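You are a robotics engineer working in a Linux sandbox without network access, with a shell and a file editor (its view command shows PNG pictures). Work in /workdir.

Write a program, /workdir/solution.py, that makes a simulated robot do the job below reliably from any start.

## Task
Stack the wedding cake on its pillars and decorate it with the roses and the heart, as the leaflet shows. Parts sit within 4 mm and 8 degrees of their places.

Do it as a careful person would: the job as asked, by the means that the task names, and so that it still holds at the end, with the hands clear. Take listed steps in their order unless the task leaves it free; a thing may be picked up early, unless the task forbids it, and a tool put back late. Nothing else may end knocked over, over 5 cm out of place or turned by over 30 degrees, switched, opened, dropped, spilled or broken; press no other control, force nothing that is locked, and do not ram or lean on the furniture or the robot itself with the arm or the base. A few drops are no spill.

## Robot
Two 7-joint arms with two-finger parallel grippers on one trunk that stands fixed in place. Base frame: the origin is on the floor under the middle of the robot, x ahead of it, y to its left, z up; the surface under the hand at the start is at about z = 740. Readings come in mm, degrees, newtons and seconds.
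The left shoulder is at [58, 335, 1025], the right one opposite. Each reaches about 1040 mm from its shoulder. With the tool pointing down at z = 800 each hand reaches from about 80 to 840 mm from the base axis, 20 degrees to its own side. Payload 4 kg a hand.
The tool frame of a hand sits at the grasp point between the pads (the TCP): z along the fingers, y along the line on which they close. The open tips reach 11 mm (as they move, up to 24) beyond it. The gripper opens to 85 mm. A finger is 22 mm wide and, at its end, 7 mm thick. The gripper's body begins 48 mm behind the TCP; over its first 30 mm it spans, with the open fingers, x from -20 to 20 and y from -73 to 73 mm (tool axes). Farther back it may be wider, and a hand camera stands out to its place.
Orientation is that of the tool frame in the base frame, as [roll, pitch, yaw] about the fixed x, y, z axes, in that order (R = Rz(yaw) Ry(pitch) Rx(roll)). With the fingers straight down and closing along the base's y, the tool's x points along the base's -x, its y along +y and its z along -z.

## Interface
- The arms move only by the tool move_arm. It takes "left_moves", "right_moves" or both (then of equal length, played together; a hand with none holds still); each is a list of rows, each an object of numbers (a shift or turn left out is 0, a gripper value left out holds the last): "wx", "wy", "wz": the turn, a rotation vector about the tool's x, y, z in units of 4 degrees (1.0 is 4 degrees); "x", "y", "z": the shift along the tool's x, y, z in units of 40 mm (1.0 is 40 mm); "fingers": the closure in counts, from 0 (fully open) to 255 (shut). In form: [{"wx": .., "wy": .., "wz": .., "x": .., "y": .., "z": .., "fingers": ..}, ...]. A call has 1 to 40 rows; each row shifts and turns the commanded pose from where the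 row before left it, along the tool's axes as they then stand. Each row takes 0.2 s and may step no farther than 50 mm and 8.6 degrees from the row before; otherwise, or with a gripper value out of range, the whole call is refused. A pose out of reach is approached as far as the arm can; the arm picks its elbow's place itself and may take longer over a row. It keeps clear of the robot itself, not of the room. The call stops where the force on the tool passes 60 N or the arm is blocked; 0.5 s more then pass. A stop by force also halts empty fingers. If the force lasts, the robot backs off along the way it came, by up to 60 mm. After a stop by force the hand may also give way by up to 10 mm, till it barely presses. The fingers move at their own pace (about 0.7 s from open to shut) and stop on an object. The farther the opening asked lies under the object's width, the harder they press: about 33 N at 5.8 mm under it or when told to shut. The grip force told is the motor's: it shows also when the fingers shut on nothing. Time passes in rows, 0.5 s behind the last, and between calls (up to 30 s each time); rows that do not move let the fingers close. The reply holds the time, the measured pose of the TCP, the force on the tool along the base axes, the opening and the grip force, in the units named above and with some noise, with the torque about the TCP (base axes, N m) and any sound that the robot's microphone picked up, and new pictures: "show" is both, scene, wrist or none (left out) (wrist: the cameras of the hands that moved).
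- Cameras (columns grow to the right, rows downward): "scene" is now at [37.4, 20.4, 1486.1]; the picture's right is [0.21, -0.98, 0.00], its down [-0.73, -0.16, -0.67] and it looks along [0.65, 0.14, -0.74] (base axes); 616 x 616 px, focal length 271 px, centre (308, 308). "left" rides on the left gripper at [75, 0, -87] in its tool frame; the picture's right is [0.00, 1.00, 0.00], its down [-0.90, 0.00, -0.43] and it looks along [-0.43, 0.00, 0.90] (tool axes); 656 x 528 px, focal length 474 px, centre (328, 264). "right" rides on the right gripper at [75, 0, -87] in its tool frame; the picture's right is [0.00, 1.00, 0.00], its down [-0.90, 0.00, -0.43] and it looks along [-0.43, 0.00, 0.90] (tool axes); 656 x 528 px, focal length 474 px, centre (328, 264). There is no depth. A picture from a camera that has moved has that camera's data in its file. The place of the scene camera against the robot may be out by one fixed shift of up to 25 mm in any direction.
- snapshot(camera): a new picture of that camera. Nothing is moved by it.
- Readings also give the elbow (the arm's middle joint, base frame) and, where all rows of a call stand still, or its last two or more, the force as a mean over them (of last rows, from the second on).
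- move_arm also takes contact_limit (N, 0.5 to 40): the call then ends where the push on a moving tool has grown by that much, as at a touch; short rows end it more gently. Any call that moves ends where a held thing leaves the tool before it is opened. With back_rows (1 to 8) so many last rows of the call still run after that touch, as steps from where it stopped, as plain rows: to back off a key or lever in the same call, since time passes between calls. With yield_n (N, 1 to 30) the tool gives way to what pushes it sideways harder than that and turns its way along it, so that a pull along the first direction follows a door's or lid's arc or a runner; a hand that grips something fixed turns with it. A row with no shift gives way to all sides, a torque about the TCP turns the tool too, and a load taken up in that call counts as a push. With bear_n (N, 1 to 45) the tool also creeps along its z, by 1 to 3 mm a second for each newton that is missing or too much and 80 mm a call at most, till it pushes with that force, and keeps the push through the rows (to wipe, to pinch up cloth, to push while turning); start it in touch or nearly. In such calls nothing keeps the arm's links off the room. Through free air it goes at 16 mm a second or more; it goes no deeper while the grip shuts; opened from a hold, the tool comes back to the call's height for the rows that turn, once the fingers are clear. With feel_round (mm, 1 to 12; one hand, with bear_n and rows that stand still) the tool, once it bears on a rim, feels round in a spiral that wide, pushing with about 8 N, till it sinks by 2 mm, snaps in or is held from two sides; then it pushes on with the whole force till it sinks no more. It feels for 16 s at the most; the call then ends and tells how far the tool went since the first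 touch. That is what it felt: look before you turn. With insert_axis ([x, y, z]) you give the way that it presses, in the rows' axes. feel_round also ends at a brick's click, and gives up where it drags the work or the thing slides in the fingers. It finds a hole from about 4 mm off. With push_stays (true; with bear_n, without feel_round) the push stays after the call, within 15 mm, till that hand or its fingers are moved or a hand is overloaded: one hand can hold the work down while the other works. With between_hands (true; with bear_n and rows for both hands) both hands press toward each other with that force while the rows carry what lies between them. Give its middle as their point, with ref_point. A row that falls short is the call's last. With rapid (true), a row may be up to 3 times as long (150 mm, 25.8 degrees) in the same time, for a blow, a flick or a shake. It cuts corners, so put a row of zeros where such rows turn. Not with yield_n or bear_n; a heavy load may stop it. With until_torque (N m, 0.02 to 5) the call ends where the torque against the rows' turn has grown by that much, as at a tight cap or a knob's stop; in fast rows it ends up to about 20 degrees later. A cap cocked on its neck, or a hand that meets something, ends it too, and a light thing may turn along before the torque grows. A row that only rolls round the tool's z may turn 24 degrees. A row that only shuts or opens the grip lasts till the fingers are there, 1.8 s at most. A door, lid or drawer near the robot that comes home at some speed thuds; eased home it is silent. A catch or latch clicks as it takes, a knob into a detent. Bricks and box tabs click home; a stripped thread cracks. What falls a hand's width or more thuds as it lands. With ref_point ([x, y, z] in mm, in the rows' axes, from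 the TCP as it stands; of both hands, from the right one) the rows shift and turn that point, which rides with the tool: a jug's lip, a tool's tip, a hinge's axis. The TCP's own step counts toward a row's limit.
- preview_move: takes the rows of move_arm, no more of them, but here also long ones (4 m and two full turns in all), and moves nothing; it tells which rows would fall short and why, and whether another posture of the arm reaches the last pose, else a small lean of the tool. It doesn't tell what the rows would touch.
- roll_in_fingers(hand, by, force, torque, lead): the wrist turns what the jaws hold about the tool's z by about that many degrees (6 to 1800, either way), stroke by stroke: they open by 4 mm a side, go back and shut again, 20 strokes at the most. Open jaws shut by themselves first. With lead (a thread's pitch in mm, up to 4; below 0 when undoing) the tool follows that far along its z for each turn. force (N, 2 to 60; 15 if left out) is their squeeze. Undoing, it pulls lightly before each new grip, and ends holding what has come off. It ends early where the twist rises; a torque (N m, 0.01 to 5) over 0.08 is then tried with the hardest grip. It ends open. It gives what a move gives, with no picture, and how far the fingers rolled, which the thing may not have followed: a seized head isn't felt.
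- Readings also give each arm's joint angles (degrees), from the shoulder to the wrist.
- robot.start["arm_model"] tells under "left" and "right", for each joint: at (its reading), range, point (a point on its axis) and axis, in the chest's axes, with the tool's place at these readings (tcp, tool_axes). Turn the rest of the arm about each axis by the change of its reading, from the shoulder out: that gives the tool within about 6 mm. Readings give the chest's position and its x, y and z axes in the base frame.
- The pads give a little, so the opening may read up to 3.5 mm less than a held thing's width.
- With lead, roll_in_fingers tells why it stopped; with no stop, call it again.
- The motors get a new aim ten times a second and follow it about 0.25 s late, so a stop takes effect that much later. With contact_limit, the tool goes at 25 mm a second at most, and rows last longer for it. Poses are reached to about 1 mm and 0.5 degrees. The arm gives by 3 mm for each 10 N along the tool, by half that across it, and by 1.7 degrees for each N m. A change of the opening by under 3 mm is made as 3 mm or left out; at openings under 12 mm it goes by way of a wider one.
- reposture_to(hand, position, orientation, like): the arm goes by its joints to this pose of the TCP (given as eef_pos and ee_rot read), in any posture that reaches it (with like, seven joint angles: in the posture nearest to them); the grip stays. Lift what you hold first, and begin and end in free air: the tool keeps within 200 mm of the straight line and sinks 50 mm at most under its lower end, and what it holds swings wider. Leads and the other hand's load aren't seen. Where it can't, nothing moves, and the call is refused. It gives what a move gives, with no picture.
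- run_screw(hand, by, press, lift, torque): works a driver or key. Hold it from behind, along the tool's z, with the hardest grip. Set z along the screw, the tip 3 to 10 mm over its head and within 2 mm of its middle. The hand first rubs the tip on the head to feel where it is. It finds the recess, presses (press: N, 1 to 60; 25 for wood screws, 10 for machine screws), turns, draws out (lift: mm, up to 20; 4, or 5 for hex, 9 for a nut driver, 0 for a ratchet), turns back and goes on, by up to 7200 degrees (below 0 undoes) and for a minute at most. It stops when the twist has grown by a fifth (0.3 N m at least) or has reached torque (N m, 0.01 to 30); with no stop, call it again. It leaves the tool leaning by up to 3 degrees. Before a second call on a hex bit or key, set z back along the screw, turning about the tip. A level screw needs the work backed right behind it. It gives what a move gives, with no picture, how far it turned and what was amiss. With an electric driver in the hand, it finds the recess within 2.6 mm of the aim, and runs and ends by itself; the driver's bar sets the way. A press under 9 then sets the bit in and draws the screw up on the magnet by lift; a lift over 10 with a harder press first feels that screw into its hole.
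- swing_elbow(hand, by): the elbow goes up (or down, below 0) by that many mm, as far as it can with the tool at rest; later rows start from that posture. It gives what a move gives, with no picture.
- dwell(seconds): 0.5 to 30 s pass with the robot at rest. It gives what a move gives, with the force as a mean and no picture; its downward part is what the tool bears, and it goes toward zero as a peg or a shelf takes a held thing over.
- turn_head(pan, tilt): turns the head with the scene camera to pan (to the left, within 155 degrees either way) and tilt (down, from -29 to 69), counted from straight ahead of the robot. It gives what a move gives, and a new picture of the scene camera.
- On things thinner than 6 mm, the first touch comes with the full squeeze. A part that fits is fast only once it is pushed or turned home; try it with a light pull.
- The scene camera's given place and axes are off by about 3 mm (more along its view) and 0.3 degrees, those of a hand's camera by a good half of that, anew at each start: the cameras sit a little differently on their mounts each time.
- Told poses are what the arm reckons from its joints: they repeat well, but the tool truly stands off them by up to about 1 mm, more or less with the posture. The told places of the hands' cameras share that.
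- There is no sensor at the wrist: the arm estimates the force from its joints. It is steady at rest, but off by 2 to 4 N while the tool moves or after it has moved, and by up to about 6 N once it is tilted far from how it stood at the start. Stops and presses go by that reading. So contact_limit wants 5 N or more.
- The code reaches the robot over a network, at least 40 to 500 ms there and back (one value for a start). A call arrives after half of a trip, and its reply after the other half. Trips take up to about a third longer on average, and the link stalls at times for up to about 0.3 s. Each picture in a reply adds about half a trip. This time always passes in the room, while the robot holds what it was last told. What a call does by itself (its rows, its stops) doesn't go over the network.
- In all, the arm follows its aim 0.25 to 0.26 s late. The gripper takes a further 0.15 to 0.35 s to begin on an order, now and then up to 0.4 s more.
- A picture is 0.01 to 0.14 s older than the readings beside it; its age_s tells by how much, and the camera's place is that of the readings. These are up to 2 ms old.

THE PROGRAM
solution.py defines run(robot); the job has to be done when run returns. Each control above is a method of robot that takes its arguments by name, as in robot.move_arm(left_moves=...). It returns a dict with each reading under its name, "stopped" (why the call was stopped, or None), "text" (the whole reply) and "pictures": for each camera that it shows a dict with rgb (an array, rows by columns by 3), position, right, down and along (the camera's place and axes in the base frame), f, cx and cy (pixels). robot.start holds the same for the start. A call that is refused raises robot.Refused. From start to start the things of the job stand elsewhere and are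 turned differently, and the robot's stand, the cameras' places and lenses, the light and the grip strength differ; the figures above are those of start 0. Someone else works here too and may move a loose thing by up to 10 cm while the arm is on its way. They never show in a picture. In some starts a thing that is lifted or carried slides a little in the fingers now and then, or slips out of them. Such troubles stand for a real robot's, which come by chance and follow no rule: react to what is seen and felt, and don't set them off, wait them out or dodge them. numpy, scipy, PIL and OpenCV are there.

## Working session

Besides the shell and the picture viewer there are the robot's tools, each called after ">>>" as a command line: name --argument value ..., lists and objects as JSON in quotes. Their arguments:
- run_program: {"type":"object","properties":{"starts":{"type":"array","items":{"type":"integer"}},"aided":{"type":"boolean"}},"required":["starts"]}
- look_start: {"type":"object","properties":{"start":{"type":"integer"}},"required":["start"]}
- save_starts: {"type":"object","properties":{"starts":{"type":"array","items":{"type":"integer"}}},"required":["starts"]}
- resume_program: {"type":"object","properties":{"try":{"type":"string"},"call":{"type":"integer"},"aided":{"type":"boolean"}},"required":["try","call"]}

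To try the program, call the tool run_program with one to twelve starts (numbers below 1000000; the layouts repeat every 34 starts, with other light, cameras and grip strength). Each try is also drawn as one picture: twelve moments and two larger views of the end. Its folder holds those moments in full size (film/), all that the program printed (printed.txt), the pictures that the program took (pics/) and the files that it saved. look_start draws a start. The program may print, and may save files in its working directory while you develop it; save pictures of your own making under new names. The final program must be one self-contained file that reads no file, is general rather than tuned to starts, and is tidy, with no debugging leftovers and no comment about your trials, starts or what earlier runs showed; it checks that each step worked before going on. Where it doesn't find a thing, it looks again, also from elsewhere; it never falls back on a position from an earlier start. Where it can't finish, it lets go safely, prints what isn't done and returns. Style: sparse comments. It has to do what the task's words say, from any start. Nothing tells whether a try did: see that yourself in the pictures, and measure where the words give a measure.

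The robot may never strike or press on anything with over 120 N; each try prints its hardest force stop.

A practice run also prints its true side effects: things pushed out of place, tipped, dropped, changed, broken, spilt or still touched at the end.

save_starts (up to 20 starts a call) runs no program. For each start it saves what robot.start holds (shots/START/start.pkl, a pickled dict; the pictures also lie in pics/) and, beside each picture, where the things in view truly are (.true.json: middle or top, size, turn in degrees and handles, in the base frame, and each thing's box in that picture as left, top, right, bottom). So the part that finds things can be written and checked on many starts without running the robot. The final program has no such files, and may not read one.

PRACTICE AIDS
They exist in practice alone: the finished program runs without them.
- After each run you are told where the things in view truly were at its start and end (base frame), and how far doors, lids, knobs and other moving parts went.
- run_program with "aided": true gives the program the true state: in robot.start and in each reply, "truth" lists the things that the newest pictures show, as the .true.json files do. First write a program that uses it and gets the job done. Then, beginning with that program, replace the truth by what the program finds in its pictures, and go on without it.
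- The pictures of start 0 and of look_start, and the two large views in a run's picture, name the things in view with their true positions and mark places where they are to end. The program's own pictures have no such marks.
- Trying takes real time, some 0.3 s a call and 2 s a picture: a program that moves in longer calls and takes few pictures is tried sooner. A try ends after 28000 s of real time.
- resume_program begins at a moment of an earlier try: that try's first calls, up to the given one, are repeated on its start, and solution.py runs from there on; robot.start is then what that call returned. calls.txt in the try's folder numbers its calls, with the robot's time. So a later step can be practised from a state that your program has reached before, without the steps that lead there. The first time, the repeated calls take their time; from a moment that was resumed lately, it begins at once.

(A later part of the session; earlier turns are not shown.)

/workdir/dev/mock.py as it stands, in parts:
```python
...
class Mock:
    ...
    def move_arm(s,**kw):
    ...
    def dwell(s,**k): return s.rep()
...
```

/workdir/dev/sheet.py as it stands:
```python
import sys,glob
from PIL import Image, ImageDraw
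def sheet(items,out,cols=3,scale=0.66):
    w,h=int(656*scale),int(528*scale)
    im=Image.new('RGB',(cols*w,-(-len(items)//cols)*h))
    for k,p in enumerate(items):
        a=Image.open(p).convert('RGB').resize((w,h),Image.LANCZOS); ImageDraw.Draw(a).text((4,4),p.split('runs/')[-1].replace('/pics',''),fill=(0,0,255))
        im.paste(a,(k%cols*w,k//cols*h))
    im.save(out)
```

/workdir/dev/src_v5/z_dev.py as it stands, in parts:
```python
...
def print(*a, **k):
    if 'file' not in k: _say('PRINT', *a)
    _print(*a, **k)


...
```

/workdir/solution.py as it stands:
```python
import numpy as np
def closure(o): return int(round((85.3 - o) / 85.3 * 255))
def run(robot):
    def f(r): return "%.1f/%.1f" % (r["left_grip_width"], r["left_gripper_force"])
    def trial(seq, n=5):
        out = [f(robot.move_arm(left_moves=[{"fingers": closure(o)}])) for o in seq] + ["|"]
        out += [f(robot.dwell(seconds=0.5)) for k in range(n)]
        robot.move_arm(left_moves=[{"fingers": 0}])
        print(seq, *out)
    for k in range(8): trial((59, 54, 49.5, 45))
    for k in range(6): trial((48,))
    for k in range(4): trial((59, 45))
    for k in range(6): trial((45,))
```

```bash
cd /workdir; python3 - <<'E'
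import pickle
L=pickle.load(open('/workdir/runs/039_start72/log.pkl','rb'))
seen=set()
for c in L:
    if c['name'] not in seen:
        seen.add(c['name']); print(c['name'],list(c['reply'])[:40])
for c in L:
    r=c['reply']
    if 'bring_small' in c['tag'] and 'left_grip_width' in r:
        tr=[t for t in r.get('truth') or [] if t['name']=='small cake tier']
        print(c['n'],c['name'],r['t'],r['left_eef_pos'],r['left_grip_width'],r['left_gripper_force'],r['left_force'],(r.get('stopped') or '')[:50],tr and (tr[0]['centre'],tr[0]['yaw'],tr[0]['tilt']))
E
grep -n "SMALL_WIDTH\|def take_small" -A3 runs/039_start72/solution.py | head -60
```

```text
reposture_to ['stopped', 't', 'left_eef_pos', 'left_ee_rot', 'left_force', 'left_moment', 'left_grip_width', 'left_gripper_force', 'left_joint angles', 'left_elbow', 'right_eef_pos', 'right_ee_rot', 'right_force', 'right_moment', 'right_grip_width', 'right_gripper_force', 'right_joint angles', 'right_elbow', 'chest position', 'chest axes', 'head pan, tilt', 'truth']
snapshot ['stopped', 'taken', 'truth']
preview_move ['stopped', 'every row is in reach', 'truth']
move_arm ['stopped', 't', 'left_eef_pos', 'left_ee_rot', 'left_force', 'left_mean force', 'left_moment', 'left_grip_width', 'left_gripper_force', 'left_joint angles', 'left_elbow', 'right_eef_pos', 'right_ee_rot', 'right_force', 'right_mean force', 'right_moment', 'right_grip_width', 'right_gripper_force', 'right_joint angles', 'right_elbow', "left joints allow a turn about the tool's z of", 'chest position', 'chest axes', 'head pan, tilt', 'truth']
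dwell ['stopped', 't', 'left_eef_pos', 'left_ee_rot', 'left_force', 'left_mean force', 'left_moment', 'left_grip_width', 'left_gripper_force', 'left_joint angles', 'left_elbow', 'right_eef_pos', 'right_ee_rot', 'right_force', 'right_mean force', 'right_moment', 'right_grip_width', 'right_gripper_force', 'right_joint angles', 'right_elbow', 'chest position', 'chest axes', 'head pan, tilt', 'truth']
445 move_arm 602.4 [619.7, 202.3, 1102.7] 27.6 0.0 [-1.7, -2.0, 0.1]  ([705.0, 383.0, 769.0], -97.0, 0)
448 move_arm 605.5 [677.4, 378.0, 925.6] 27.6 0.1 [-0.1, -0.5, -1.4]  ([705.0, 383.0, 769.0], -97.0, 0)
451 move_arm 607.8 [645.9, 371.4, 850.9] 85.1 0.1 [-0.3, -0.6, -1.1]  ([705.0, 383.0, 769.0], -97.0, 0)
453 move_arm 610.8 [655.1, 373.0, 833.9] 85.1 0.0 [-0.9, -2.0, 0.1]  ([705.0, 383.0, 769.0], -97.0, 0)
455 move_arm 613.6 [662.2, 375.6, 814.3] 85.1 0.0 [-1.6, -2.2, 1.4]  ([705.0, 383.0, 769.0], -97.0, 0)
457 move_arm 616.2 [668.9, 376.2, 798.2] 85.1 0.1 [-2.2, -0.9, 0.4]  ([705.0, 383.0, 769.0], -97.0, 0)
459 move_arm 619.0 [674.4, 377.3, 781.0] 85.1 0.1 [-0.2, -1.3, 1.2]  ([705.0, 383.0, 769.0], -97.0, 0)
461 move_arm 622.0 [699.8, 382.4, 780.9] 85.1 0.1 [-0.8, -0.2, 0.2]  ([705.0, 383.0, 769.0], -97.0, 0)
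462 move_arm 623.8 [703.9, 382.0, 781.0] 85.1 0.0 [-1.6, -1.3, -0.2]  ([705.0, 383.0, 769.0], -97.0, 0)
463 move_arm 625.4 [704.1, 382.0, 781.7] 44.8 21.5 [-2.1, -1.5, 2.2]  ([706.0, 383.0, 770.0], -97.0, 0)
464 dwell 627.1 [703.8, 382.1, 781.1] 46.7 1.9 [-1.1, -1.7, 1.1]  ([706.0, 383.0, 770.0], -96.0, 0)
465 move_arm 629.5 [704.4, 382.6, 804.9] 46.7 1.9 [-0.3, -1.9, -1.3]  ([706.0, 383.0, 794.0], -96.0, 0)
467 dwell 630.8 [704.4, 382.6, 804.9] 46.7 1.9 [-0.3, -1.9, -1.4]  ([706.0, 383.0, 794.0], -96.0, 0)
468 dwell 631.9 [704.4, 382.6, 804.9] 46.7 1.7 [-0.2, -2.0, -1.5]  ([706.0, 383.0, 794.0], -96.0, 0)
469 dwell 633.0 [704.4, 382.6, 804.9] 46.7 2.1 [-0.2, -2.0, -1.5]  ([706.0, 383.0, 794.0], -96.0, 0)
471 move_arm 634.5 [703.6, 382.2, 811.3] 46.7 2.0 [-0.9, -0.6, -1.3]  ([706.0, 383.0, 800.0], -97.0, 0)
472 move_arm 636.8 [704.2, 382.3, 792.5] 46.7 1.5 [-0.5, -2.1, 0.0]  ([706.0, 383.0, 781.0], -97.0, 0)
473 move_arm 639.2 [703.2, 381.9, 782.3] 46.7 2.2 [-0.9, -1.4, 0.2]  ([705.0, 382.0, 771.0], -97.0, 0)
474 move_arm 640.4 [703.3, 381.9, 782.5] 85.1 0.0 [-1.2, -1.2, 1.4]  ([705.0, 382.0, 769.0], -97.0, 0)
475 move_arm 642.8 [688.6, 379.2, 831.6] 85.1 0.2 [-0.5, -0.5, 0.6]  ([705.0, 382.0, 769.0], -97.0, 0)
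476 move_arm 645.2 [688.6, 379.6, 922.7] 85.1 0.1 [-0.2, -2.1, -0.1]  ([705.0, 382.0, 769.0], -97.0, 0)
478 move_arm 648.2 [450.5, 480.4, 1130.0] 85.1 0.0 [-0.2, -1.4, 1.1]  ([705.0, 382.0, 769.0], -97.0, 0)
479 reposture_to 649.0 [449.6, 480.0, 1129.8] 85.1 0.1 [0.1, -2.0, 0.0]  ([705.0, 382.0, 769.0], -97.0, 0)
481 move_arm 652.0 [621.2, 203.1, 1103.0] 85.1 0.1 [-1.5, -1.4, 0.3]  ([705.0, 382.0, 769.0], -97.0, 0)
484 move_arm 655.0 [679.1, 379.0, 926.1] 85.1 0.1 [-0.6, -1.4, 0.5]  ([705.0, 382.0, 769.0], -97.0, 0)
487 move_arm 657.4 [645.5, 370.5, 850.5] 85.1 0.1 [-1.2, -0.3, 0.3]  ([705.0, 382.0, 769.0], -97.0, 0)
489 move_arm 660.4 [654.1, 373.3, 832.7] 85.1 0.1 [-1.4, -1.3, 0.6]  ([705.0, 382.0, 769.0], -97.0, 0)
491 move_arm 663.6 [662.3, 374.6, 815.3] 85.1 0.1 [-1.9, 0.0, 1.3]  ([705.0, 382.0, 769.0], -97.0, 0)
493 move_arm 666.4 [668.0, 375.8, 798.0] 85.1 0.1 [-0.3, -1.0, 1.1]  ([705.0, 382.0, 769.0], -97.0, 0)
495 move_arm 669.2 [673.6, 376.6, 781.2] 85.1 0.1 [-1.1, -1.0, 1.1]  ([705.0, 382.0, 769.0], -97.0, 0)
497 move_arm 672.2 [699.1, 381.3, 779.8] 85.1 0.1 [-0.8, -0.2, -0.9]  ([705.0, 382.0, 769.0], -97.0, 0)
498 move_arm 674.0 [704.1, 382.0, 782.1] 85.1 0.0 [-0.2, -1.7, -0.3]  ([705.0, 382.0, 769.0], -97.0, 0)
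499 move_arm 676.2 [704.2, 381.6, 781.0] 48.5 7.3 [-1.1, -0.8, 0.3] stopped in row 1 (left hand): the held thing left  ([706.0, 382.0, 770.0], -97.0, 0)
500 dwell 678.1 [704.1, 381.7, 781.4] 47.7 1.3 [-0.6, -1.4, 0.4]  ([706.0, 382.0, 769.0], -97.0, 0)
501 move_arm 680.5 [703.7, 381.7, 805.0] 47.7 1.4 [-1.3, -1.6, -1.7]  ([705.0, 382.0, 793.0], -97.0, 0)
503 dwell 681.8 [703.6, 381.7, 804.8] 47.7 1.5 [-1.3, -1.6, -1.7]  ([705.0, 382.0, 793.0], -97.0, 0)
504 dwell 682.9 [703.6, 381.7, 804.8] 47.7 1.7 [-1.2, -1.7, -1.7]  ([705.0, 382.0, 793.0], -97.0, 0)
505 dwell 684.0 [703.6, 381.7, 804.8] 47.7 1.2 [-1.3, -1.6, -1.7]  ([705.0, 382.0, 793.0], -97.0, 0)
507 move_arm 685.5 [704.2, 381.9, 810.8] 47.7 1.4 [0.2, -1.4, 0.0]  ([706.0, 382.0, 799.0], -97.0, 0)
508 move_arm 687.7 [704.0, 381.3, 793.2] 47.7 1.3 [0.3, -0.5, -1.2]  ([705.0, 382.0, 782.0], -97.0, 0)
509 move_arm 690.3 [704.5, 381.4, 782.5] 47.7 1.2 [-0.3, -2.2, -0.3]  ([706.0, 382.0, 771.0], -97.0, 0)
510 move_arm 691.8 [704.5, 381.4, 782.7] 85.1 0.0 [-0.4, -2.1, 0.7]  ([706.0, 382.0, 769.0], -98.0, 0)
511 move_arm 694.2 [689.8, 379.3, 832.7] 85.1 0.1 [-1.0, -1.4, -0.5]  ([706.0, 382.0, 769.0], -98.0, 0)
512 move_arm 696.6 [690.1, 378.6, 923.0] 85.1 0.0 [-1.7, -1.9, -0.7]  ([706.0, 382.0, 769.0], -98.0, 0)
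514 move_arm 699.5 [449.7, 480.5, 1129.3] 85.1 0.1 [0.3, -0.8, 0.6]  ([706.0, 382.0, 769.0], -98.0, 0)
515 reposture_to 700.4 [450.0, 479.4, 1130.3] 85.1 0.1 [-1.7, -1.4, -0.2]  ([706.0, 382.0, 769.0], -98.0, 0)
517 move_arm 703.3 [620.9, 203.5, 1102.5] 85.1 0.0 [-1.1, -1.5, 0.1]  ([706.0, 382.0, 769.0], -98.0, 0)
520 move_arm 706.3 [678.4, 377.5, 925.2] 85.1 0.0 [-1.1, -0.4, 0.6]  ([706.0, 382.0, 769.0], -98.0, 0)
523 move_arm 708.6 [646.0, 371.4, 851.3] 85.1 0.0 [-0.9, -2.1, 0.9]  ([706.0, 382.0, 769.0], -98.0, 0)
525 move_arm 711.7 [655.1, 373.5, 833.0] 85.1 0.0 [0.2, -1.7, -0.6]  ([706.0, 382.0, 769.0], -98.0, 0)
527 move_arm 714.7 [663.9, 374.2, 814.4] 85.1 0.1 [-1.0, -1.1, 0.8]  ([706.0, 382.0, 769.0], -98.0, 0)
529 move_arm 717.3 [669.9, 375.3, 798.2] 85.1 0.2 [-0.7, -1.5, 0.1]  ([706.0, 382.0, 769.0], -98.0, 0)
531 move_arm 720.1 [675.5, 377.3, 781.3] 85.1 0.1 [-1.1, -2.6, 0.7]  ([706.0, 382.0, 769.0], -98.0, 0)
533 move_arm 723.1 [701.0, 380.9, 780.3] 85.1 0.1 [-0.7, -0.9, 0.6]  ([706.0, 382.0, 769.0], -98.0, 0)
534 move_arm 724.9 [705.2, 382.9, 781.6] 85.1 0.1 [-1.6, -0.8, 0.5]  ([706.0, 382.0, 769.0], -98.0, 0)
535 move_arm 726.3 [705.5, 382.8, 782.4] 44.1 15.5 [-2.3, -2.9, 5.3]  ([707.0, 383.0, 770.0], -98.0, 0)
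536 dwell 727.9 [705.2, 382.9, 780.5] 48.1 0.8 [-2.0, -2.1, -1.3]  ([707.0, 383.0, 770.0], -98.0, 0)
537 move_arm 728.6 [705.2, 382.7, 784.8] 48.1 0.6 [-1.2, -1.5, -0.9] stopped in row 1 (left hand): the held thing left  ([707.0, 383.0, 774.0], -98.0, 0)
538 move_arm 731.0 [705.4, 383.0, 803.8] 48.1 0.7 [-0.9, -3.5, -2.0]  ([707.0, 383.0, 793.0], -98.0, 0)
541 move_arm 738.3 [618.9, 181.1, 1067.7] 48.1 0.9 [0.3, -2.5, -2.0]  ([620.0, 182.0, 1057.0], -88.0, 0)
544 move_arm 740.4 [660.6, 196.5, 1067.0] 48.1 1.0 [-1.0, -2.2, -1.5]  ([662.0, 197.0, 1056.0], -88.0, 0)
546 move_arm 742.8 [661.8, 196.7, 1049.6] 48.1 0.8 [-1.0, -0.4, -1.2]  ([663.0, 197.0, 1038.0], -88.0, 0)
547 move_arm 745.4 [660.6, 196.6, 1038.4] 48.1 1.6 [-0.5, -1.6, 2.5]  ([662.0, 197.0, 1028.0], -88.0, 0)
548 move_arm 746.8 [660.8, 196.7, 1037.4] 84.7 0.1 [-0.9, -1.4, 1.2]  ([662.0, 197.0, 1027.0], -88.0, 0)
549 move_arm 749.2 [646.4, 192.1, 1087.6] 84.7 0.0 [-1.5, -0.9, -1.1]  ([662.0, 197.0, 1027.0], -88.0, 0)
892:SMALL_WIDTH = 47
893-
894-
895-def viewpoint(target, heading, lean, distance):
--
1407:    def take_small(self, heading, grip):
1408-        """Takes the small tier with a squeeze too light to mark it."""
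1409-        def gripping(back, up):
1410-            return upright(tier.place.p, heading) @ Pose([-back, 0, up]) @ grip
--
1421:        arms.grip(SMALL_WIDTH)
1422-        arms.wait(1)
1423-        self.hold = Hold(tier.place.inverse() @ arms.pose(), np.vstack([ring(41, 0, 16), ring(41, 14, 16)]))
1424-        arms.shift(24 * UP, 4)
```

```bash
cd /workdir; ls dev dev/* | head -120; for f in runs/0[0-3][0-9]_*/solution.py; do echo $f $(grep -E "SMALL_GRIP|SMALL_WIDTH" $f | head -2 | cut -c1-150); done | awk '{k=substr($1,6,3)} k!=p{print; p=k}'
```

```text
dev/base.py
dev/build.sh
dev/drop.py
dev/e1.py
dev/e2.py
dev/e3.py
dev/e4.py
dev/e5.py
dev/e6.py
dev/e7.py
dev/ed.py
dev/ev.py
dev/ex.py
dev/exp.sh
dev/fall.py
dev/geo.py
dev/ik.py
dev/inhand.py
dev/joints.py
dev/lying.py
dev/mock.py
dev/mont.py
dev/moved.py
dev/rec.py
dev/sheet.py
dev/solution_v6_clean.py
dev/summ.py
dev/t1.py
dev/t10.py
dev/t11.py
dev/t12.py
dev/t13.py
dev/t14.py
dev/t15.py
dev/t16.py
dev/t17.py
dev/t18.py
dev/t19.py
dev/t2.py
dev/t20.py
dev/t21.py
dev/t22.py
dev/t23.py
dev/t24.py
dev/t25.py
dev/t26.py
dev/t27.py
dev/t28.py
dev/t29.py
dev/t3.py
dev/t30.py
dev/t3lib.py
dev/t4.py
dev/t5.py
dev/t6.py
dev/t7.py
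dev/t8.py
dev/t9.py
dev/up.py
dev/vis0.py
dev/vm.py

dev:
base.py
build.sh
drop.py
e1.py
e2.py
e3.py
e4.py
e5.py
e6.py
e7.py
ed.py
ev.py
ex.py
exp.sh
fall.py
geo.py
ik.py
inhand.py
joints.py
lying.py
mock.py
mont.py
moved.py
rec.py
sheet.py
solution_v6_clean.py
src
src_v1
src_v2
src_v3
src_v4
src_v5
summ.py
t1.py
t10.py
t11.py
t12.py
t13.py
t14.py
t15.py
t16.py
t17.py
t18.py
t19.py
t2.py
t20.py
t21.py
t22.py
t23.py
t24.py
t25.py
t26.py
t27.py
t28.py
t29.py
t3.py
t30.py
runs/003_start0/solution.py
runs/004_start0/solution.py
runs/005_start0/solution.py
runs/006_start0/solution.py
runs/007_start0/solution.py
runs/008_start0/solution.py
runs/009_start0/solution.py
runs/010_start0/solution.py
runs/011_start0/solution.py
runs/012_start0/solution.py
runs/013_start0/solution.py
runs/014_start0/solution.py
runs/015_start0/solution.py
runs/016_start0/solution.py
runs/017_start0/solution.py
runs/018_start0/solution.py
runs/019_start1/solution.py
runs/020_start10/solution.py
runs/021_start13/solution.py
runs/022_start12/solution.py SMALL_GRIP = Pose([0, 0, 12.5] - leaning(0, 15) @ [0, 0, 7.8], leaning(0, 15)) SMALL_WIDTH = 74.5
runs/023_start12/solution.py SMALL_GRIP = Pose([0, 0, 12.5] - leaning(0, 15) @ [0, 0, 7.8], leaning(0, 15)) SMALL_WIDTH = 74.5
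runs/024_start12/solution.py SMALL_GRIP = Pose([0, 0, 12.5] - leaning(0, 15) @ [0, 0, 7.8], leaning(0, 15)) SMALL_WIDTH = 74.5
runs/025_start12/solution.py SMALL_GRIP = Pose([0, 0, 12.5] - leaning(0, 15) @ [0, 0, 7.8], leaning(0, 15)) SMALL_WIDTH = 74.5
runs/026_start0/solution.py SMALL_GRIP = Pose([0, 0, 12.5] - leaning(0, 15) @ [0, 0, 7.8], leaning(0, 15)) SMALL_WIDTH = 74.5
runs/027_start0/solution.py SMALL_GRIP = Pose([0, 0, 12.5] - leaning(0, 15) @ [0, 0, 7.8], leaning(0, 15)) SMALL_WIDTH = 74.5
runs/028_start43/solution.py SMALL_GRIP = Pose([0, 0, 12.5] - leaning(0, 15) @ [0, 0, 7.8], leaning(0, 15)) SMALL_WIDTH = 70
runs/029_start1/solution.py SMALL_GRIP = Pose([0, 0, 12.5] - leaning(0, 15) @ [0, 0, 7.8], leaning(0, 15)) SMALL_WIDTH = 70
runs/030_start51/solution.py SMALL_GRIP = Pose([0, 0, 12.5] - leaning(0, 15) @ [0, 0, 7.8], leaning(0, 15)) SMALL_WIDTH = 70
runs/031_start53/solution.py SMALL_GRIP = Pose([0, 0, 12.5] - leaning(0, 15) @ [0, 0, 7.8], leaning(0, 15)) SMALL_WIDTH = 70
runs/032_start53/solution.py SMALL_GRIP = Pose([0, 0, 12.5] - leaning(0, 15) @ [0, 0, 7.8], leaning(0, 15)) SMALL_WIDTH = 70
runs/033_start53/solution.py SMALL_GRIP = Pose([0, 0, 12.5] - leaning(0, 15) @ [0, 0, 7.8], leaning(0, 15)) SMALL_WIDTH = 70
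runs/034_start53/solution.py SMALL_GRIP = Pose([-1, 0, 41], leaning(0, 15)) SMALL_WIDTH = 47
runs/035_start53/solution.py SMALL_GRIPS = [Pose([-0.5, 0, 41], leaning(0, lean)) for lean in (8, 20)] SMALL_WIDTH = 47
runs/036_start14/solution.py SMALL_GRIPS = [Pose([-0.5, 0, 41], leaning(0, lean)) for lean in (8, 20)] SMALL_WIDTH = 47
runs/037_start10/solution.py SMALL_GRIPS = [Pose([-0.5, 0, 41], leaning(0, lean)) for lean in (8, 20)] SMALL_WIDTH = 47
runs/038_start0/solution.py SMALL_GRIPS = [Pose([-0.5, 0, 41], leaning(0, lean)) for lean in (8, 20)] SMALL_WIDTH = 47
runs/039_start12/solution.py SMALL_GRIPS = [Pose([-0.5, 0, 41], leaning(0, lean)) for lean in (8, 20)] SMALL_WIDTH = 47
```

```bash
cd /workdir; for d in runs/02[2-9]_* runs/03[0-3]_*; do f=$d/dev.txt; [ -f $f ] || f=$d/printed.txt; echo "$d: $(grep -E "hand small cake|small tier (has|was|does|is)|left the tool" $f | sed -E 's/^\[c[0-9]+ t[0-9]+\] *//; s/hand small cake tier//; s/yaw.*\] w/w/; s/STOP.*left the tool.* w/STOP w/; s/ +/ /g' | tail -7 | tr '\n' '|' | cut -c1-420)"; done; sed -n '/def take_small/,/def bring_small/p' runs/030_start51/solution.py
```

```text
runs/022_start12: 
runs/022_start13: 
runs/022_start18: PRINT Trying again: the small tier is not to be seen.|
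runs/022_start36: PRINT Trying again: the small tier is not where it was.|PRINT Trying again: the small tier is not where it was.|PRINT Trying again: the small tier is not where it was.|PRINT Trying again: the small tier is not where it was.|PRINT Trying again: the small tier is not where it was.|PRINT Trying again: the small tier is not where it was.|PRINT Stopped: the small tier is not where it was. Not done: the small tier, the hea
runs/023_start12: 
runs/023_start18: 
runs/023_start36:  [-26.5 -0.1 10. ] tilt 0 w 84.7 0.1| [-3.7 -0. -7.8] tilt 0 w 75.1 1.1| [-4.2 0.8 -8.6] tilt 0 w 75.1 1.0| [-4.2 0.8 -8.6] tilt 0 w 75.1 1.0|
runs/024_start12: 
runs/024_start18: 
runs/024_start39: 
runs/024_start40: 
runs/025_start12: STOP w 9.2|PRINT Trying again: the left hand did not get there (stopped in row 7 (left hand): the held thing left the tool; the commanded pose is now the measured one).|
runs/025_start13:  [-28.3 -2. 10.8] tilt 0 w 85.1 0.0| [-7.9 -0.9 -6.6] tilt 0 w 74.9 1.0| [-6.8 -0.8 -6.8] tilt 0 w 74.9 1.1| [-6.8 -0.8 -6.8] tilt 0 w 74.9 1.1|
runs/025_start18:  [-26.2 0.5 9.9] tilt 0 w 85.1 0.1| [-3.8 0.5 -8.2] tilt 0 w 74.0 1.9| [-4.3 0. -7.3] tilt 0 w 74.0 1.0| [-4.3 0. -7.3] tilt 0 w 74.0 1.0|
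runs/025_start39:  [-27.1 -0.4 10.7] tilt 0 w 85.3 0.0|STOP w 74.9| [-2.3 -0.2 -6.4] tilt 8 w 74.9 1.5| [-1.3 0.2 -6.6] tilt 9 w 74.9 0.7| [-1.3 0.2 -6.6] tilt 9 w 74.9 0.7|
runs/025_start41:  [-26.3 -0. 10.4] tilt 0 w 84.7 0.0|STOP w 75.2| [-5.3 -0.1 -8.2] tilt 0 w 74.9 0.8| [-5.3 0.5 -8.7] tilt 0 w 74.9 0.9| [-5.3 0.5 -8.7] tilt 0 w 74.9 0.9|
runs/025_start42:  [ 1.7 -0.3 -5.5] tilt 11 w 74.8 0.8|PRINT Trying again: the small tier is not to be seen.|PRINT Trying again: the small tier is not to be seen.|PRINT Trying again: the small tier is not to be seen.|PRINT Trying again: the small tier is not to be seen.|PRINT Trying again: the small tier is not to be seen.|PRINT Stopped: the small tier is not to be seen. Not done: the small tier, the heart.|
runs/026_start0: STOP w 80.4|STOP w 70.8|STOP w 59.6|STOP w 58.4|
runs/027_start0: STOP w 68.9|
runs/027_start102: STOP w 73.2|
runs/027_start34: STOP w 69.7|STOP w 70.4|STOP w 69.9|STOP w 69.9|
runs/027_start68: STOP w 72.0|STOP w 72.0|STOP w 72.0|
runs/028_start43:  [-25.8 -0.4 11. ] tilt 0 w 85.2 0.0| [-6.2 -1. -8.1] tilt 0 w 70.4 1.8|STOP w 70.4| [-6.9 -1.2 -8.5] tilt 0 w 70.4 1.3| [-6.8 -0.3 -8.5] tilt 0 w 70.4 0.9| [-6.8 -0.3 -8.6] tilt 0 w 70.4 0.9|
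runs/028_start44:  [-28.4 0.3 10.1] tilt 0 w 84.7 0.0| [-6.5 0.2 -6. ] tilt 0 w 71.5 3.3| [-6.5 0.2 -6.8] tilt 0 w 71.3 2.3| [-6.5 -0.1 -6.2] tilt 1 w 71.3 2.1| [-6.5 -0.1 -6.2] tilt 1 w 71.3 2.1|
runs/028_start45:  [-28.3 0.2 10.4] tilt 0 w 84.6 0.0| [-6.8 0. -6.4] tilt 0 w 71.0 3.6| [-6.8 -0.4 -7. ] tilt 0 w 71.0 2.3| [-6.4 -0.4 -6.3] tilt 0 w 71.0 3.1| [-6.4 -0.5 -6.2] tilt 0 w 71.0 3.1|
runs/028_start46:  [-25.1 0.1 10.8] tilt 0 w 85.3 0.0| [-3.1 -0. -6.2] tilt 0 w 71.7 3.6|STOP w 71.1| [-2.4 0.3 -4.7] tilt 1 w 71.1 2.0| [-2.6 0.2 -4.6] tilt 1 w 71.1 2.3| [-2.7 0.2 -4.7] tilt 1 w 71.1 2.3|
runs/028_start47:  [-25.8 0.9 10.1] tilt 0 w 85.1 0.1| [-5.9 0.5 -9.5] tilt 0 w 70.3 2.0|STOP w 70.3| [-5.3 -0.3 -9.9] tilt 0 w 70.3 1.8| [-5.7 -0.3 -9.6] tilt 0 w 70.3 1.7| [-5.7 -0.3 -9.6] tilt 0 w 70.3 1.7|
runs/028_start48:  [-28.1 -0.8 11.4] tilt 0 w 85.2 0.0| [-6.1 0.4 -7. ] tilt 0 w 70.5 3.1| [-6.7 -0.2 -7.3] tilt 0 w 70.5 2.6| [-7. -0.1 -7.6] tilt 0 w 70.5 3.3| [-7. -0.1 -7.6] tilt 0 w 70.5 3.3|
runs/028_start49:  [-25.7 1.2 10.8] tilt 0 w 85.1 0.0| [-3.6 0.1 -8.1] tilt 0 w 70.4 3.2| [-4.2 0.8 -8.2] tilt 0 w 70.4 2.9| [-4.3 0.4 -8.6] tilt 0 w 70.4 2.8| [-4.3 0.5 -8.6] tilt 0 w 70.4 2.8|
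runs/028_start50:  [-27.7 1.1 10.7] tilt 0 w 85.0 0.1|STOP w 70.7| [ -8.1 0.8 -10. ] tilt 0 w 70.7 1.7| [-8.4 0.7 -9. ] tilt 0 w 70.7 1.4| [-8.2 0.2 -9.5] tilt 0 w 70.7 2.4| [-8.2 0.2 -9.5] tilt 0 w 70.7 2.4|
runs/029_start1: 
runs/029_start11: 
runs/029_start16: 
runs/029_start19: 
runs/029_start4: 
runs/029_start8: 
runs/030_start51: 
runs/030_start52: 
runs/030_start53: Trying again: the small tier is not where it was.|Trying again: the small tier is not where it was.|Trying again: the small tier is not where it was.|Trying again: the small tier is not where it was.|Trying again: the small tier is not where it was.|Stopped: the small tier is not where it was. Not done: the small tier, the heart.|
runs/030_start69: 
runs/031_start53: STOP w 69.8|PRINT stopped in row 7 (left hand): the held thing left the tool; the commanded pose is now the measured one [1.1, -1.8, 0.7]|
runs/032_start53: STOP w 50.7|PRINT stopped in row 1 (left hand): the held thing left the tool; the commanded pose is now the measured one [1.1, -1.8, 0.9]|
runs/033_start53: 
    def take_small(self, heading):
        """Takes the small tier by its plate, with a squeeze too light to mark it."""
        def gripping(back, up):
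            return upright(tier.place.p, heading) @ Pose([-back, 0, up]) @ SMALL_GRIP

        tier, arms = self.small, self.arms
        self.travel(gripping(70, 70), opening=OPEN)
        for back, up in ((55, 48), (42, 28), (26, 12), (26, 0), (4, 0), (0, 0)):
            if up > 20 and tier.level == TABLE:
                self.confirm(tier, self.look())
            elif back > 20 and not in_place(self.look(), tier):
                raise Trouble("the small tier is not where it was")
            if arms.lower(gripping(back, up), 4, contact_limit=7):
                raise Trouble("the hand met something on its way to the small tier")
        for _ in range(4):
            arms.grip(SMALL_WIDTH)
            arms.wait(1.5)
            if arms.width() < SMALL_WIDTH + 2.5:
                break
            arms.grip(OPEN)
        slipped = 1.2 * np.clip(ribbon_shift(self.look(), tier, tier.place), -4, 4)
        place = upright(tier.place.p + slipped * ahead(heading), tier.place.yaw)
        self.hold = Hold(place.inverse() @ arms.pose(), np.vstack([ring(41, 0, 16), ring(41, 14, 16)]))
        arms.shift(24 * UP, 4)

    def small_sits_well(self):
        return abs(ribbon_shift(self.look(), self.small, self.arms.pose() @ self.hold.tool.inverse())) < 4.5

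    def carry_small(self, place):
        return self.follow((place @ self.hold.tool).moved(30 * UP), "left", step=15, carried=self.small)

    def set_small_down(self, place):
        arms, pose = self.arms, place @ self.hold.tool
        arms.lower(pose.moved(12 * UP), 5)
        arms.lower(pose.moved(0.5 * UP), 2)
        arms.grip(OPEN)
        self.hold = None
        arms.shift(45 * ahead(pose.yaw), 8)

    def stack_small(self):
        tier = self.small
        for stand in (self.middle, tier) if tier.level == TABLE and not self.hold else ():
            self.locate(stand)
        seat = self.seat_on(self.middle, SHORT_PILLAR)
        if not self.hold:
            self.take_small(self.small_heading(seat))
        if (self.small_sits_well() and self.carry_small(seat)
                and self.small_sits_well() and in_place(self.look(), self.middle)):
            self.set_small_down(seat)
        elif self.small_sits_well() or self.arms.squeeze() > 0.9:
            if self.carry_small(tier.place):
                self.set_small_down(tier.place)
            raise Trouble("the small tier was not carried to its place")
        self.hold, tier.place = None, seat
        self.check_seat(tier, seat)

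    # The end

    def leave(self):
        """Returns what is still in the fingers to the rack, or lays it on the table, and parks the hands."""
        self.withdraw()
        if self.hold and self.hold.home and self.holding(self.hold.home.kind):
            with suppress(*self.troubles):
                self.insert(self.rack, self.hold.home)
            self.withdraw()
        if self.hold and (not self.hold.home or self.holding(self.hold.home.kind)):
            columns = self.columns(table=False)
            spot = max(grid([400], range(0, 400, 50), [TABLE]), key=lambda spot: clearance(spot[None], columns))
            with suppress(*self.troubles):
                self.travel(upright(spot + 70 * UP, facing(spot) + 10) @ self.hold.tool)
                self.arms.shift(-70 * UP, 3, contact_limit=6)
                self.arms.grip(OPEN)
            self.hold = None
            self.withdraw()


def run(robot):
    job = Job(robot)
    steps = job.steps()
    for k, (_, step) in enumerate(steps):
        try:
            step()
        except job.troubles as trouble:
            print(f"Stopped: {trouble}. Not done: {', '.join(name for name, _ in steps[k:])}.")
            break
    job.leave()
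```

```bash
cd /workdir/dev; python3 - <<'E'
from sheet import *
sheet([f'/workdir/runs/043_start30/pics/{n:03d}_left.png' for n in (504,506,508,510,518,534)],'/tmp/s1.png',cols=3,scale=0.7)
E
```

```text
(no output)
```

View /tmp/s1.png

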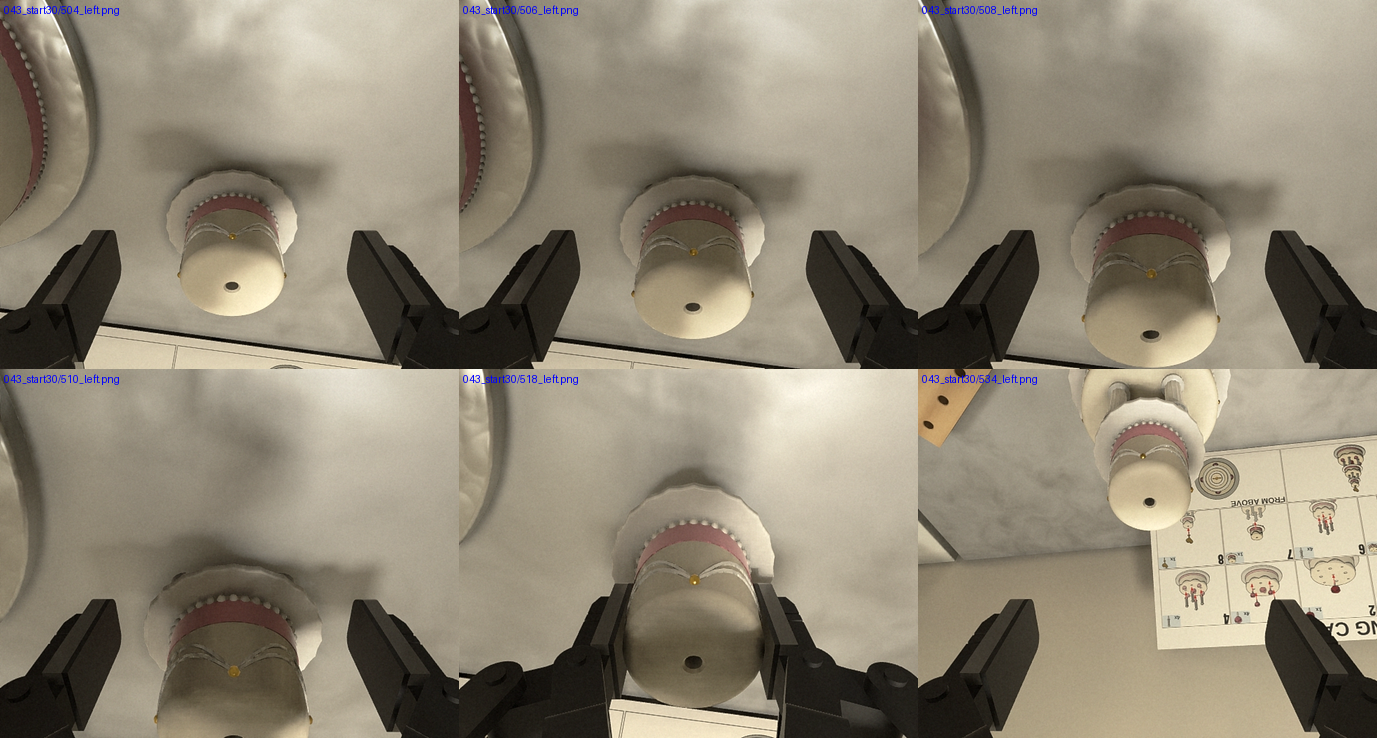

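```bash
cd /workdir; cat > dev/e8.py <<'E'
import numpy as np
from scipy.spatial.transform import Rotation
TURN, SHIFT, SEQ, N, LIFT = 0, (0, 0, 0), (45,), 20, 0
def closure(o): return int(round((85.3 - o) / 85.3 * 255))
def run(robot):
    R = Rotation.from_euler("xyz", robot.start["left_ee_rot"], degrees=True).as_matrix()
    up = R.T @ [0, 0, 1]
    fwd = np.cross([0, 1, 0], up); fwd *= -np.sign(fwd[0])
    def mv(v, **k): return dict(zip("xyz", map(float, np.array(v) / 40)), **k)
    def f(r): return "%.1f/%.1f%s" % (r["left_grip_width"], r["left_gripper_force"], "!" + r["stopped"].split()[3] if r["stopped"] else "")
    if TURN:
        n = int(np.ceil(abs(TURN) / 4))
        robot.move_arm(left_moves=[dict(zip(("wx", "wy", "wz"), map(float, up * TURN / n / 4)))] * n)
    if any(SHIFT):
        robot.move_arm(left_moves=[mv((SHIFT[0] * fwd + [0, SHIFT[1], 0] + SHIFT[2] * up) / 5)] * 5)
    for k in range(N):
        out = [f(robot.move_arm(left_moves=[{"fingers": closure(o)}])) for o in SEQ] + ["|"]
        if LIFT:
            out += [f(robot.move_arm(left_moves=[mv(up * LIFT / 3)] * 3))]
        out += [f(robot.move_arm(left_moves=[mv(up * 0.01), mv(up * -0.01)] * 6)) for _ in range(2)]
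        if LIFT:
            out += [f(robot.move_arm(left_moves=[mv(up * -LIFT / 3)] * 3))]
        r = robot.move_arm(left_moves=[{"fingers": 0}])
        t = [t for t in r.get("truth", []) if t["name"] == "small cake tier"]
        print(*out, *(("%.0f,%.0f" % tuple(t[0]["centre"][:2]), t[0]["yaw"]) if t else ()), end=" ;; " if k % 2 == 0 else "\n")
E
cp dev/e8.py solution.py; grep -n dwell runs/041_start75/calls.txt runs/041_start78/calls.txt
```

```text
runs/041_start75/calls.txt:465:465 620.7 s dwell
runs/041_start78/calls.txt:468:468 706.4 s dwell
runs/041_start78/calls.txt:502:502 759.1 s dwell
```

>>> resume_program --try "041_start75" --call 463 --aided true

```text
start 75: the program ran to its end; ended at 794 s after 80 calls; force stops 0; side effects: none; picture: runs/055_start75/film.png
truly, at the start (base frame, mm): bottom cake tier middle [656.0, 178.0, 781.0], turned -85.0 degrees; middle cake tier middle [568.0, 445.0, 773.0], turned -107.0 degrees; small cake tier middle [719.0, 429.0, 769.0], turned -92.0 degrees; long pillar middle [701.0, -37.0, 802.0], turned -99.0 degrees; short pillar middle [649.0, -29.0, 796.0], turned -99.0 degrees; sugar rose middle [546.0, -13.0, 781.0], turned -99.0 degrees; long pillar middle [693.0, -86.0, 802.0], turned -99.0 degrees; short pillar middle [642.0, -78.0, 796.0], turned -99.0 degrees; sugar rose middle [539.0, -63.0, 781.0], turned -99.0 degrees; long pillar middle [685.0, -136.0, 802.0], turned -99.0 degrees; short pillar middle [634.0, -128.0, 796.0], turned -99.0 degrees; sugar rose middle [531.0, -112.0, 781.0], turned -99.0 degrees; long pillar middle [678.0, -185.0, 802.0], turned -99.0 degrees; short pillar middle [626.0, -177.0, 796.0], turned -99.0 degrees; sugar rose middle [524.0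, -161.0, 781.0], turned -99.0 degrees; large sugar rose middle [594.0, -46.0, 783.0], turned -99.0 degrees
truly, at the end (base frame, mm): bottom cake tier middle [656.0, 178.0, 781.0], turned -85.0 degrees; middle cake tier middle [655.0, 177.0, 920.0], turned -85.0 degrees; small cake tier middle [721.0, 430.0, 769.0], turned -94.0 degrees; short pillar middle [678.0, 158.0, 967.0], turned -82.0 degrees; sugar rose middle [726.0, 183.0, 821.0], turned -71.0 degrees; long pillar middle [689.0, 216.0, 842.0], turned -68.0 degrees; short pillar middle [674.0, 199.0, 967.0], turned -83.0 degrees; sugar rose middle [662.0, 108.0, 821.0], turned -74.0 degrees; long pillar middle [624.0, 139.0, 842.0], turned -83.0 degrees; short pillar middle [632.0, 196.0, 967.0], turned -116.0 degrees; sugar rose middle [650.0, 247.0, 821.0], turned -57.0 degrees; long pillar middle [618.0, 210.0, 842.0], turned -88.0 degrees; short pillar middle [636.0, 155.0, 967.0], turned -84.0 degrees; sugar rose middle [587.0, 172.0, 821.0], turned -69.0 degrees; large sugar rose middle [657.0, 178.0, 823.0], turned -79.0 degrees; heart topper middle [579.0, -145.0, 796.0], turned -99.0 degrees
46.6/5.6 | 46.2/4.3 46.2/4.2 719,429 -92.0 ;; 47.4/5.5 | 46.6/3.5 46.6/3.4 719,429 -93.0
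47.7/5.3 | 46.6/4.1 46.6/3.5 719,429 -92.0 ;; 47.4/4.3 | 46.6/3.8 46.6/3.6 720,429 -92.0
47.4/4.7 | 46.6/3.8 46.6/3.6 719,429 -92.0 ;; 47.4/5.0 | 46.6/3.3 46.6/3.2 719,429 -93.0
47.4/5.2 | 46.6/3.0 46.6/3.5 719,429 -93.0 ;; 47.4/4.3 | 46.6/4.1 46.6/3.2 719,429 -93.0
47.4/5.0 | 46.6/3.3 46.6/3.6 720,429 -93.0 ;; 47.7/5.6 | 46.6/3.7 46.6/3.8 720,430 -93.0
47.4/5.1 | 46.6/3.3 46.6/3.5 720,430 -93.0 ;; 47.4/4.7 | 46.6/3.7 46.6/3.9 720,430 -93.0
47.7/5.8 | 46.6/3.5 46.6/4.0 720,430 -94.0 ;; 47.7/5.8 | 46.6/3.7 46.6/4.5 720,430 -94.0
47.4/4.8 | 46.6/3.9 46.6/3.5 720,430 -94.0 ;; 47.7/6.1 | 46.6/4.1 46.6/3.3 721,430 -94.0
47.4/4.9 | 46.6/3.6 46.6/3.8 720,429 -94.0 ;; 47.4/5.1 | 46.6/3.5 46.6/3.9 720,430 -94.0
47.7/5.7 | 46.6/3.7 46.6/3.1 720,430 -94.0 ;; 47.4/5.5 | 46.6/3.6 46.6/3.5 721,430 -94.0
```

>>> resume_program --try "043_start30" --call 463 --aided true

```text
start 30: the program ran to its end; ended at 843 s after 80 calls; force stops 0; side effects: wed upper broken; picture: runs/056_start30/film.png
truly, at the start (base frame, mm): bottom cake tier middle [648.0, 205.0, 781.0], turned -90.0 degrees; middle cake tier middle [532.0, 445.0, 773.0], turned -98.0 degrees; small cake tier middle [694.0, 403.0, 769.0], turned -78.0 degrees; long pillar middle [624.0, 13.0, 802.0], turned -54.0 degrees; short pillar middle [582.0, -18.0, 796.0], turned -54.0 degrees; sugar rose middle [498.0, -79.0, 781.0], turned -54.0 degrees; long pillar middle [654.0, -28.0, 802.0], turned -54.0 degrees; short pillar middle [612.0, -58.0, 796.0], turned -54.0 degrees; sugar rose middle [527.0, -119.0, 781.0], turned -54.0 degrees; long pillar middle [683.0, -68.0, 802.0], turned -54.0 degrees; short pillar middle [641.0, -99.0, 796.0], turned -54.0 degrees; sugar rose middle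 [557.0, -160.0, 781.0], turned -54.0 degrees; long pillar middle [712.0, -109.0, 802.0], turned -54.0 degrees; short pillar middle [670.0, -139.0, 796.0], turned -54.0 degrees; sugar rose middle [586.0, -200.0, 781.0], turned -54.0 degrees; large sugar rose middle [555.0, -68.0, 783.0], turned -54.0 degrees
truly, at the end (base frame, mm): bottom cake tier middle [648.0, 205.0, 781.0], turned -90.0 degrees; middle cake tier middle [648.0, 204.0, 920.0], turned -89.0 degrees; small cake tier middle [696.0, 403.0, 769.0], turned -79.0 degrees; short pillar middle [669.0, 183.0, 967.0], turned -34.0 degrees; short pillar middle [668.0, 226.0, 967.0], turned -33.0 degrees; sugar rose middle [648.0, 135.0, 821.0], turned -25.0 degrees; long pillar middle [611.0, 169.0, 842.0], turned -23.0 degrees; short pillar middle [627.0, 183.0, 967.0], turned -23.0 degrees; sugar rose middle [649.0, 275.0, 821.0], turned -13.0 degrees; long pillar middle [612.0, 241.0, 842.0], turned -20.0 degrees; short pillar middle [626.0, 225.0, 967.0], turned -83.0 degrees; sugar rose middle [579.0, 205.0, 821.0], turned -41.0 degrees; heart topper middle [613.0, -149.0, 796.0], turned -54.0 degrees; leaflet middle [926.0, 385.0, 873.0], turned -91.0 degrees; pointed tree half middle [675.0, 653.0, 790.0], turned -90.0 degrees; lower tree half middle [630.0, 653.0, 781.0], turned -90.0 degrees
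46.4/4.5 | 45.4/1.9!12 45.4/1.7 695,403 -78.0 ;; 45.4/1.1!1 | 45.4/2.6 45.4/1.9 695,403 -78.0
45.4/1.6!1 | 45.4/1.9 45.4/1.3 695,403 -78.0 ;; 45.4/2.0!1 | 45.4/1.7 45.4/2.3 695,403 -78.0
45.4/1.2!1 | 45.4/1.7 45.4/1.2 695,403 -78.0 ;; 45.4/1.9!1 | 45.4/1.6 45.4/1.7 695,403 -78.0
39.7/14.0!1 | 46.1/1.0 46.1/1.2 695,403 -78.0 ;; 45.4/1.7!1 | 45.4/1.4 45.4/1.1 695,403 -78.0
48.6/0.2!1 | 45.1/1.7 45.1/2.0 695,403 -78.0 ;; 46.1/2.8 | 45.4/1.6 45.4/1.5 695,403 -78.0
45.4/1.7 | 45.4/1.2 45.4/2.0 695,403 -78.0 ;; 45.4/1.7!1 | 45.4/1.3 45.4/1.1 695,403 -78.0
54.4/0.2!1 | 45.4/1.6 45.4/1.7 695,403 -78.0 ;; 45.4/1.3!1 | 45.4/1.9 45.4/1.5 695,403 -78.0
45.4/2.0!1 | 45.4/1.5 45.4/1.5 695,403 -78.0 ;; 44.5/14.1 | 45.4/0.2!1 45.4/1.6 696,403 -79.0
45.4/1.5!1 | 45.4/1.8 45.4/1.6 696,403 -79.0 ;; 45.4/1.8 | 45.4/1.9 45.4/1.3 696,403 -79.0
44.2/22.2 | 46.1/7.1!2 46.4/3.3!4 696,403 -79.0 ;; 45.4/2.7 | 45.4/1.9 45.4/2.2 696,403 -79.0
```

```bash
cd /workdir; sed 's/^TURN, SHIFT.*/TURN, SHIFT, SEQ, N, LIFT = 20, (0, 0, 0), (45,), 12, 0/' dev/e8.py > solution.py
```

```text
(no output)
```

>>> resume_program --try "043_start30" --call 463 --aided true

```text
start 30: the program ran to its end; ended at 757 s after 49 calls; force stops 0; side effects: wed upper broken; picture: runs/057_start30/film.png
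truly, at the start (base frame, mm): bottom cake tier middle [648.0, 205.0, 781.0], turned -90.0 degrees; middle cake tier middle [532.0, 445.0, 773.0], turned -98.0 degrees; small cake tier middle [694.0, 403.0, 769.0], turned -78.0 degrees; long pillar middle [624.0, 13.0, 802.0], turned -54.0 degrees; short pillar middle [582.0, -18.0, 796.0], turned -54.0 degrees; sugar rose middle [498.0, -79.0, 781.0], turned -54.0 degrees; long pillar middle [654.0, -28.0, 802.0], turned -54.0 degrees; short pillar middle [612.0, -58.0, 796.0], turned -54.0 degrees; sugar rose middle [527.0, -119.0, 781.0], turned -54.0 degrees; long pillar middle [683.0, -68.0, 802.0], turned -54.0 degrees; short pillar middle [641.0, -99.0, 796.0], turned -54.0 degrees; sugar rose middle [557.0, -160.0, 781.0], turned -54.0 degrees; long pillar middle [712.0, -109.0, 802.0], turned -54.0 degrees; short pillar middle [670.0, -139.0, 796.0], turned -54.0 degrees; sugar rose middle [586.0, -200.0, 781.0], turned -54.0 degrees; large sugar rose middle [555.0, -68.0, 783.0], turned -54.0 degrees
truly, at the end (base frame, mm): bottom cake tier middle [648.0, 205.0, 781.0], turned -90.0 degrees; middle cake tier middle [648.0, 204.0, 920.0], turned -89.0 degrees; small cake tier middle [695.0, 404.0, 769.0], turned -80.0 degrees; short pillar middle [669.0, 183.0, 967.0], turned -34.0 degrees; short pillar middle [668.0, 226.0, 967.0], turned -33.0 degrees; sugar rose middle [648.0, 135.0, 821.0], turned -25.0 degrees; long pillar middle [611.0, 169.0, 842.0], turned -23.0 degrees; short pillar middle [627.0, 183.0, 967.0], turned -23.0 degrees; sugar rose middle [649.0, 275.0, 821.0], turned -13.0 degrees; long pillar middle [612.0, 241.0, 842.0], turned -20.0 degrees; short pillar middle [626.0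, 225.0, 967.0], turned -83.0 degrees; sugar rose middle [579.0, 205.0, 821.0], turned -41.0 degrees; heart topper middle [613.0, -149.0, 796.0], turned -54.0 degrees; leaflet middle [926.0, 385.0, 873.0], turned -91.0 degrees; pointed tree half middle [675.0, 653.0, 790.0], turned -90.0 degrees; lower tree half middle [630.0, 653.0, 781.0], turned -90.0 degrees
46.7/4.6 | 46.4/4.0!10 45.4/1.8 695,403 -79.0 ;; 46.1/2.8 | 45.4/2.1!3 45.4/2.0 695,403 -79.0
46.4/2.8 | 45.4/1.8!3 45.4/1.7 695,403 -79.0 ;; 46.4/3.4 | 45.1/2.0!6 45.1/1.7 695,403 -79.0
46.1/2.8 | 46.1/2.1 46.1/1.9 695,403 -79.0 ;; 46.4/3.8 | 54.7/1.2!4 45.4/2.3 695,403 -80.0
45.4/1.4!1 | 45.4/2.2 45.4/1.9 695,404 -80.0 ;; 45.4/2.1 | 45.4/2.0 45.4/1.7 695,404 -80.0
45.4/1.4!1 | 45.4/1.2 45.4/1.7 695,404 -80.0 ;; 46.4/4.1 | 45.4/2.1!3 45.4/1.7 695,404 -80.0
46.4/2.9 | 45.4/2.2!4 45.4/1.9 695,404 -81.0 ;; 45.4/1.7!1 | 45.4/1.9 45.4/2.1 695,404 -80.0
```

```bash
cd /workdir; cat > solution.py <<'E'
import numpy as np, time
def closure(o): return int(round((85.3 - o) / 85.3 * 255))
def run(robot):
    for rep in range(3):
        r = robot.move_arm(left_moves=[{"fingers": closure(45), "z": 0.0005}])
        print(r["t"], r["left_grip_width"], r["left_gripper_force"], r["stopped"])
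        for k in range(20):
            s = robot.snapshot(camera="left")
        print(s["text"][:200])
        r = robot.dwell(seconds=0.5)
        print(r["t"], r["left_grip_width"], r["left_gripper_force"], r["stopped"])
        r = robot.move_arm(left_moves=[{"fingers": 0}])
E
```

```text
(no output)
```

>>> resume_program --try "043_start30" --call 463

```text
start 30: the program ran to its end; ended at 683 s after 69 calls; force stops 0; side effects: wed upper broken; picture: runs/058_start30/film.png
truly, at the start (base frame, mm): bottom cake tier middle [648.0, 205.0, 781.0], turned -90.0 degrees; middle cake tier middle [532.0, 445.0, 773.0], turned -98.0 degrees; small cake tier middle [694.0, 403.0, 769.0], turned -78.0 degrees; long pillar middle [624.0, 13.0, 802.0], turned -54.0 degrees; short pillar middle [582.0, -18.0, 796.0], turned -54.0 degrees; sugar rose middle [498.0, -79.0, 781.0], turned -54.0 degrees; long pillar middle [654.0, -28.0, 802.0], turned -54.0 degrees; short pillar middle [612.0, -58.0, 796.0], turned -54.0 degrees; sugar rose middle [527.0, -119.0, 781.0], turned -54.0 degrees; long pillar middle [683.0, -68.0, 802.0], turned -54.0 degrees; short pillar middle [641.0, -99.0, 796.0], turned -54.0 degrees; sugar rose middle [557.0, -160.0, 781.0], turned -54.0 degrees; long pillar middle [712.0, -109.0, 802.0], turned -54.0 degrees; short pillar middle [670.0, -139.0, 796.0], turned -54.0 degrees; sugar rose middle [586.0, -200.0, 781.0], turned -54.0 degrees; large sugar rose middle [555.0, -68.0, 783.0], turned -54.0 degrees
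truly, at the end (base frame, mm): bottom cake tier middle [648.0, 205.0, 781.0], turned -90.0 degrees; middle cake tier middle [648.0, 204.0, 920.0], turned -89.0 degrees; small cake tier middle [695.0, 403.0, 769.0], turned -78.0 degrees; short pillar middle [669.0, 183.0, 967.0], turned -34.0 degrees; short pillar middle [668.0, 226.0, 967.0], turned -33.0 degrees; sugar rose middle [648.0, 135.0, 821.0], turned -25.0 degrees; long pillar middle [611.0, 169.0, 842.0], turned -23.0 degrees; short pillar middle [627.0, 183.0, 967.0], turned -23.0 degrees; sugar rose middle [649.0, 275.0, 821.0], turned -13.0 degrees; long pillar middle [612.0, 241.0, 842.0], turned -20.0 degrees; short pillar middle [626.0, 225.0, 967.0], turned -83.0 degrees; sugar rose middle [579.0, 205.0, 821.0], turned -41.0 degrees; heart topper middle [613.0, -149.0, 796.0], turned -54.0 degrees; leaflet middle [926.0, 385.0, 873.0], turned -91.0 degrees; pointed tree half middle [675.0, 653.0, 790.0], turned -90.0 degrees; lower tree half middle [630.0, 653.0, 781.0], turned -90.0 degrees
657.3 46.4 4.5 None
taken
662.7 45.4 1.6 None
666.5 45.4 1.8 stopped in row 1 (left hand): the held thing left the tool; the commanded pose is now the measured one
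taken
671.8 45.4 1.5 None
675.7 45.4 1.6 None
taken
681.1 45.4 1.9 None
```

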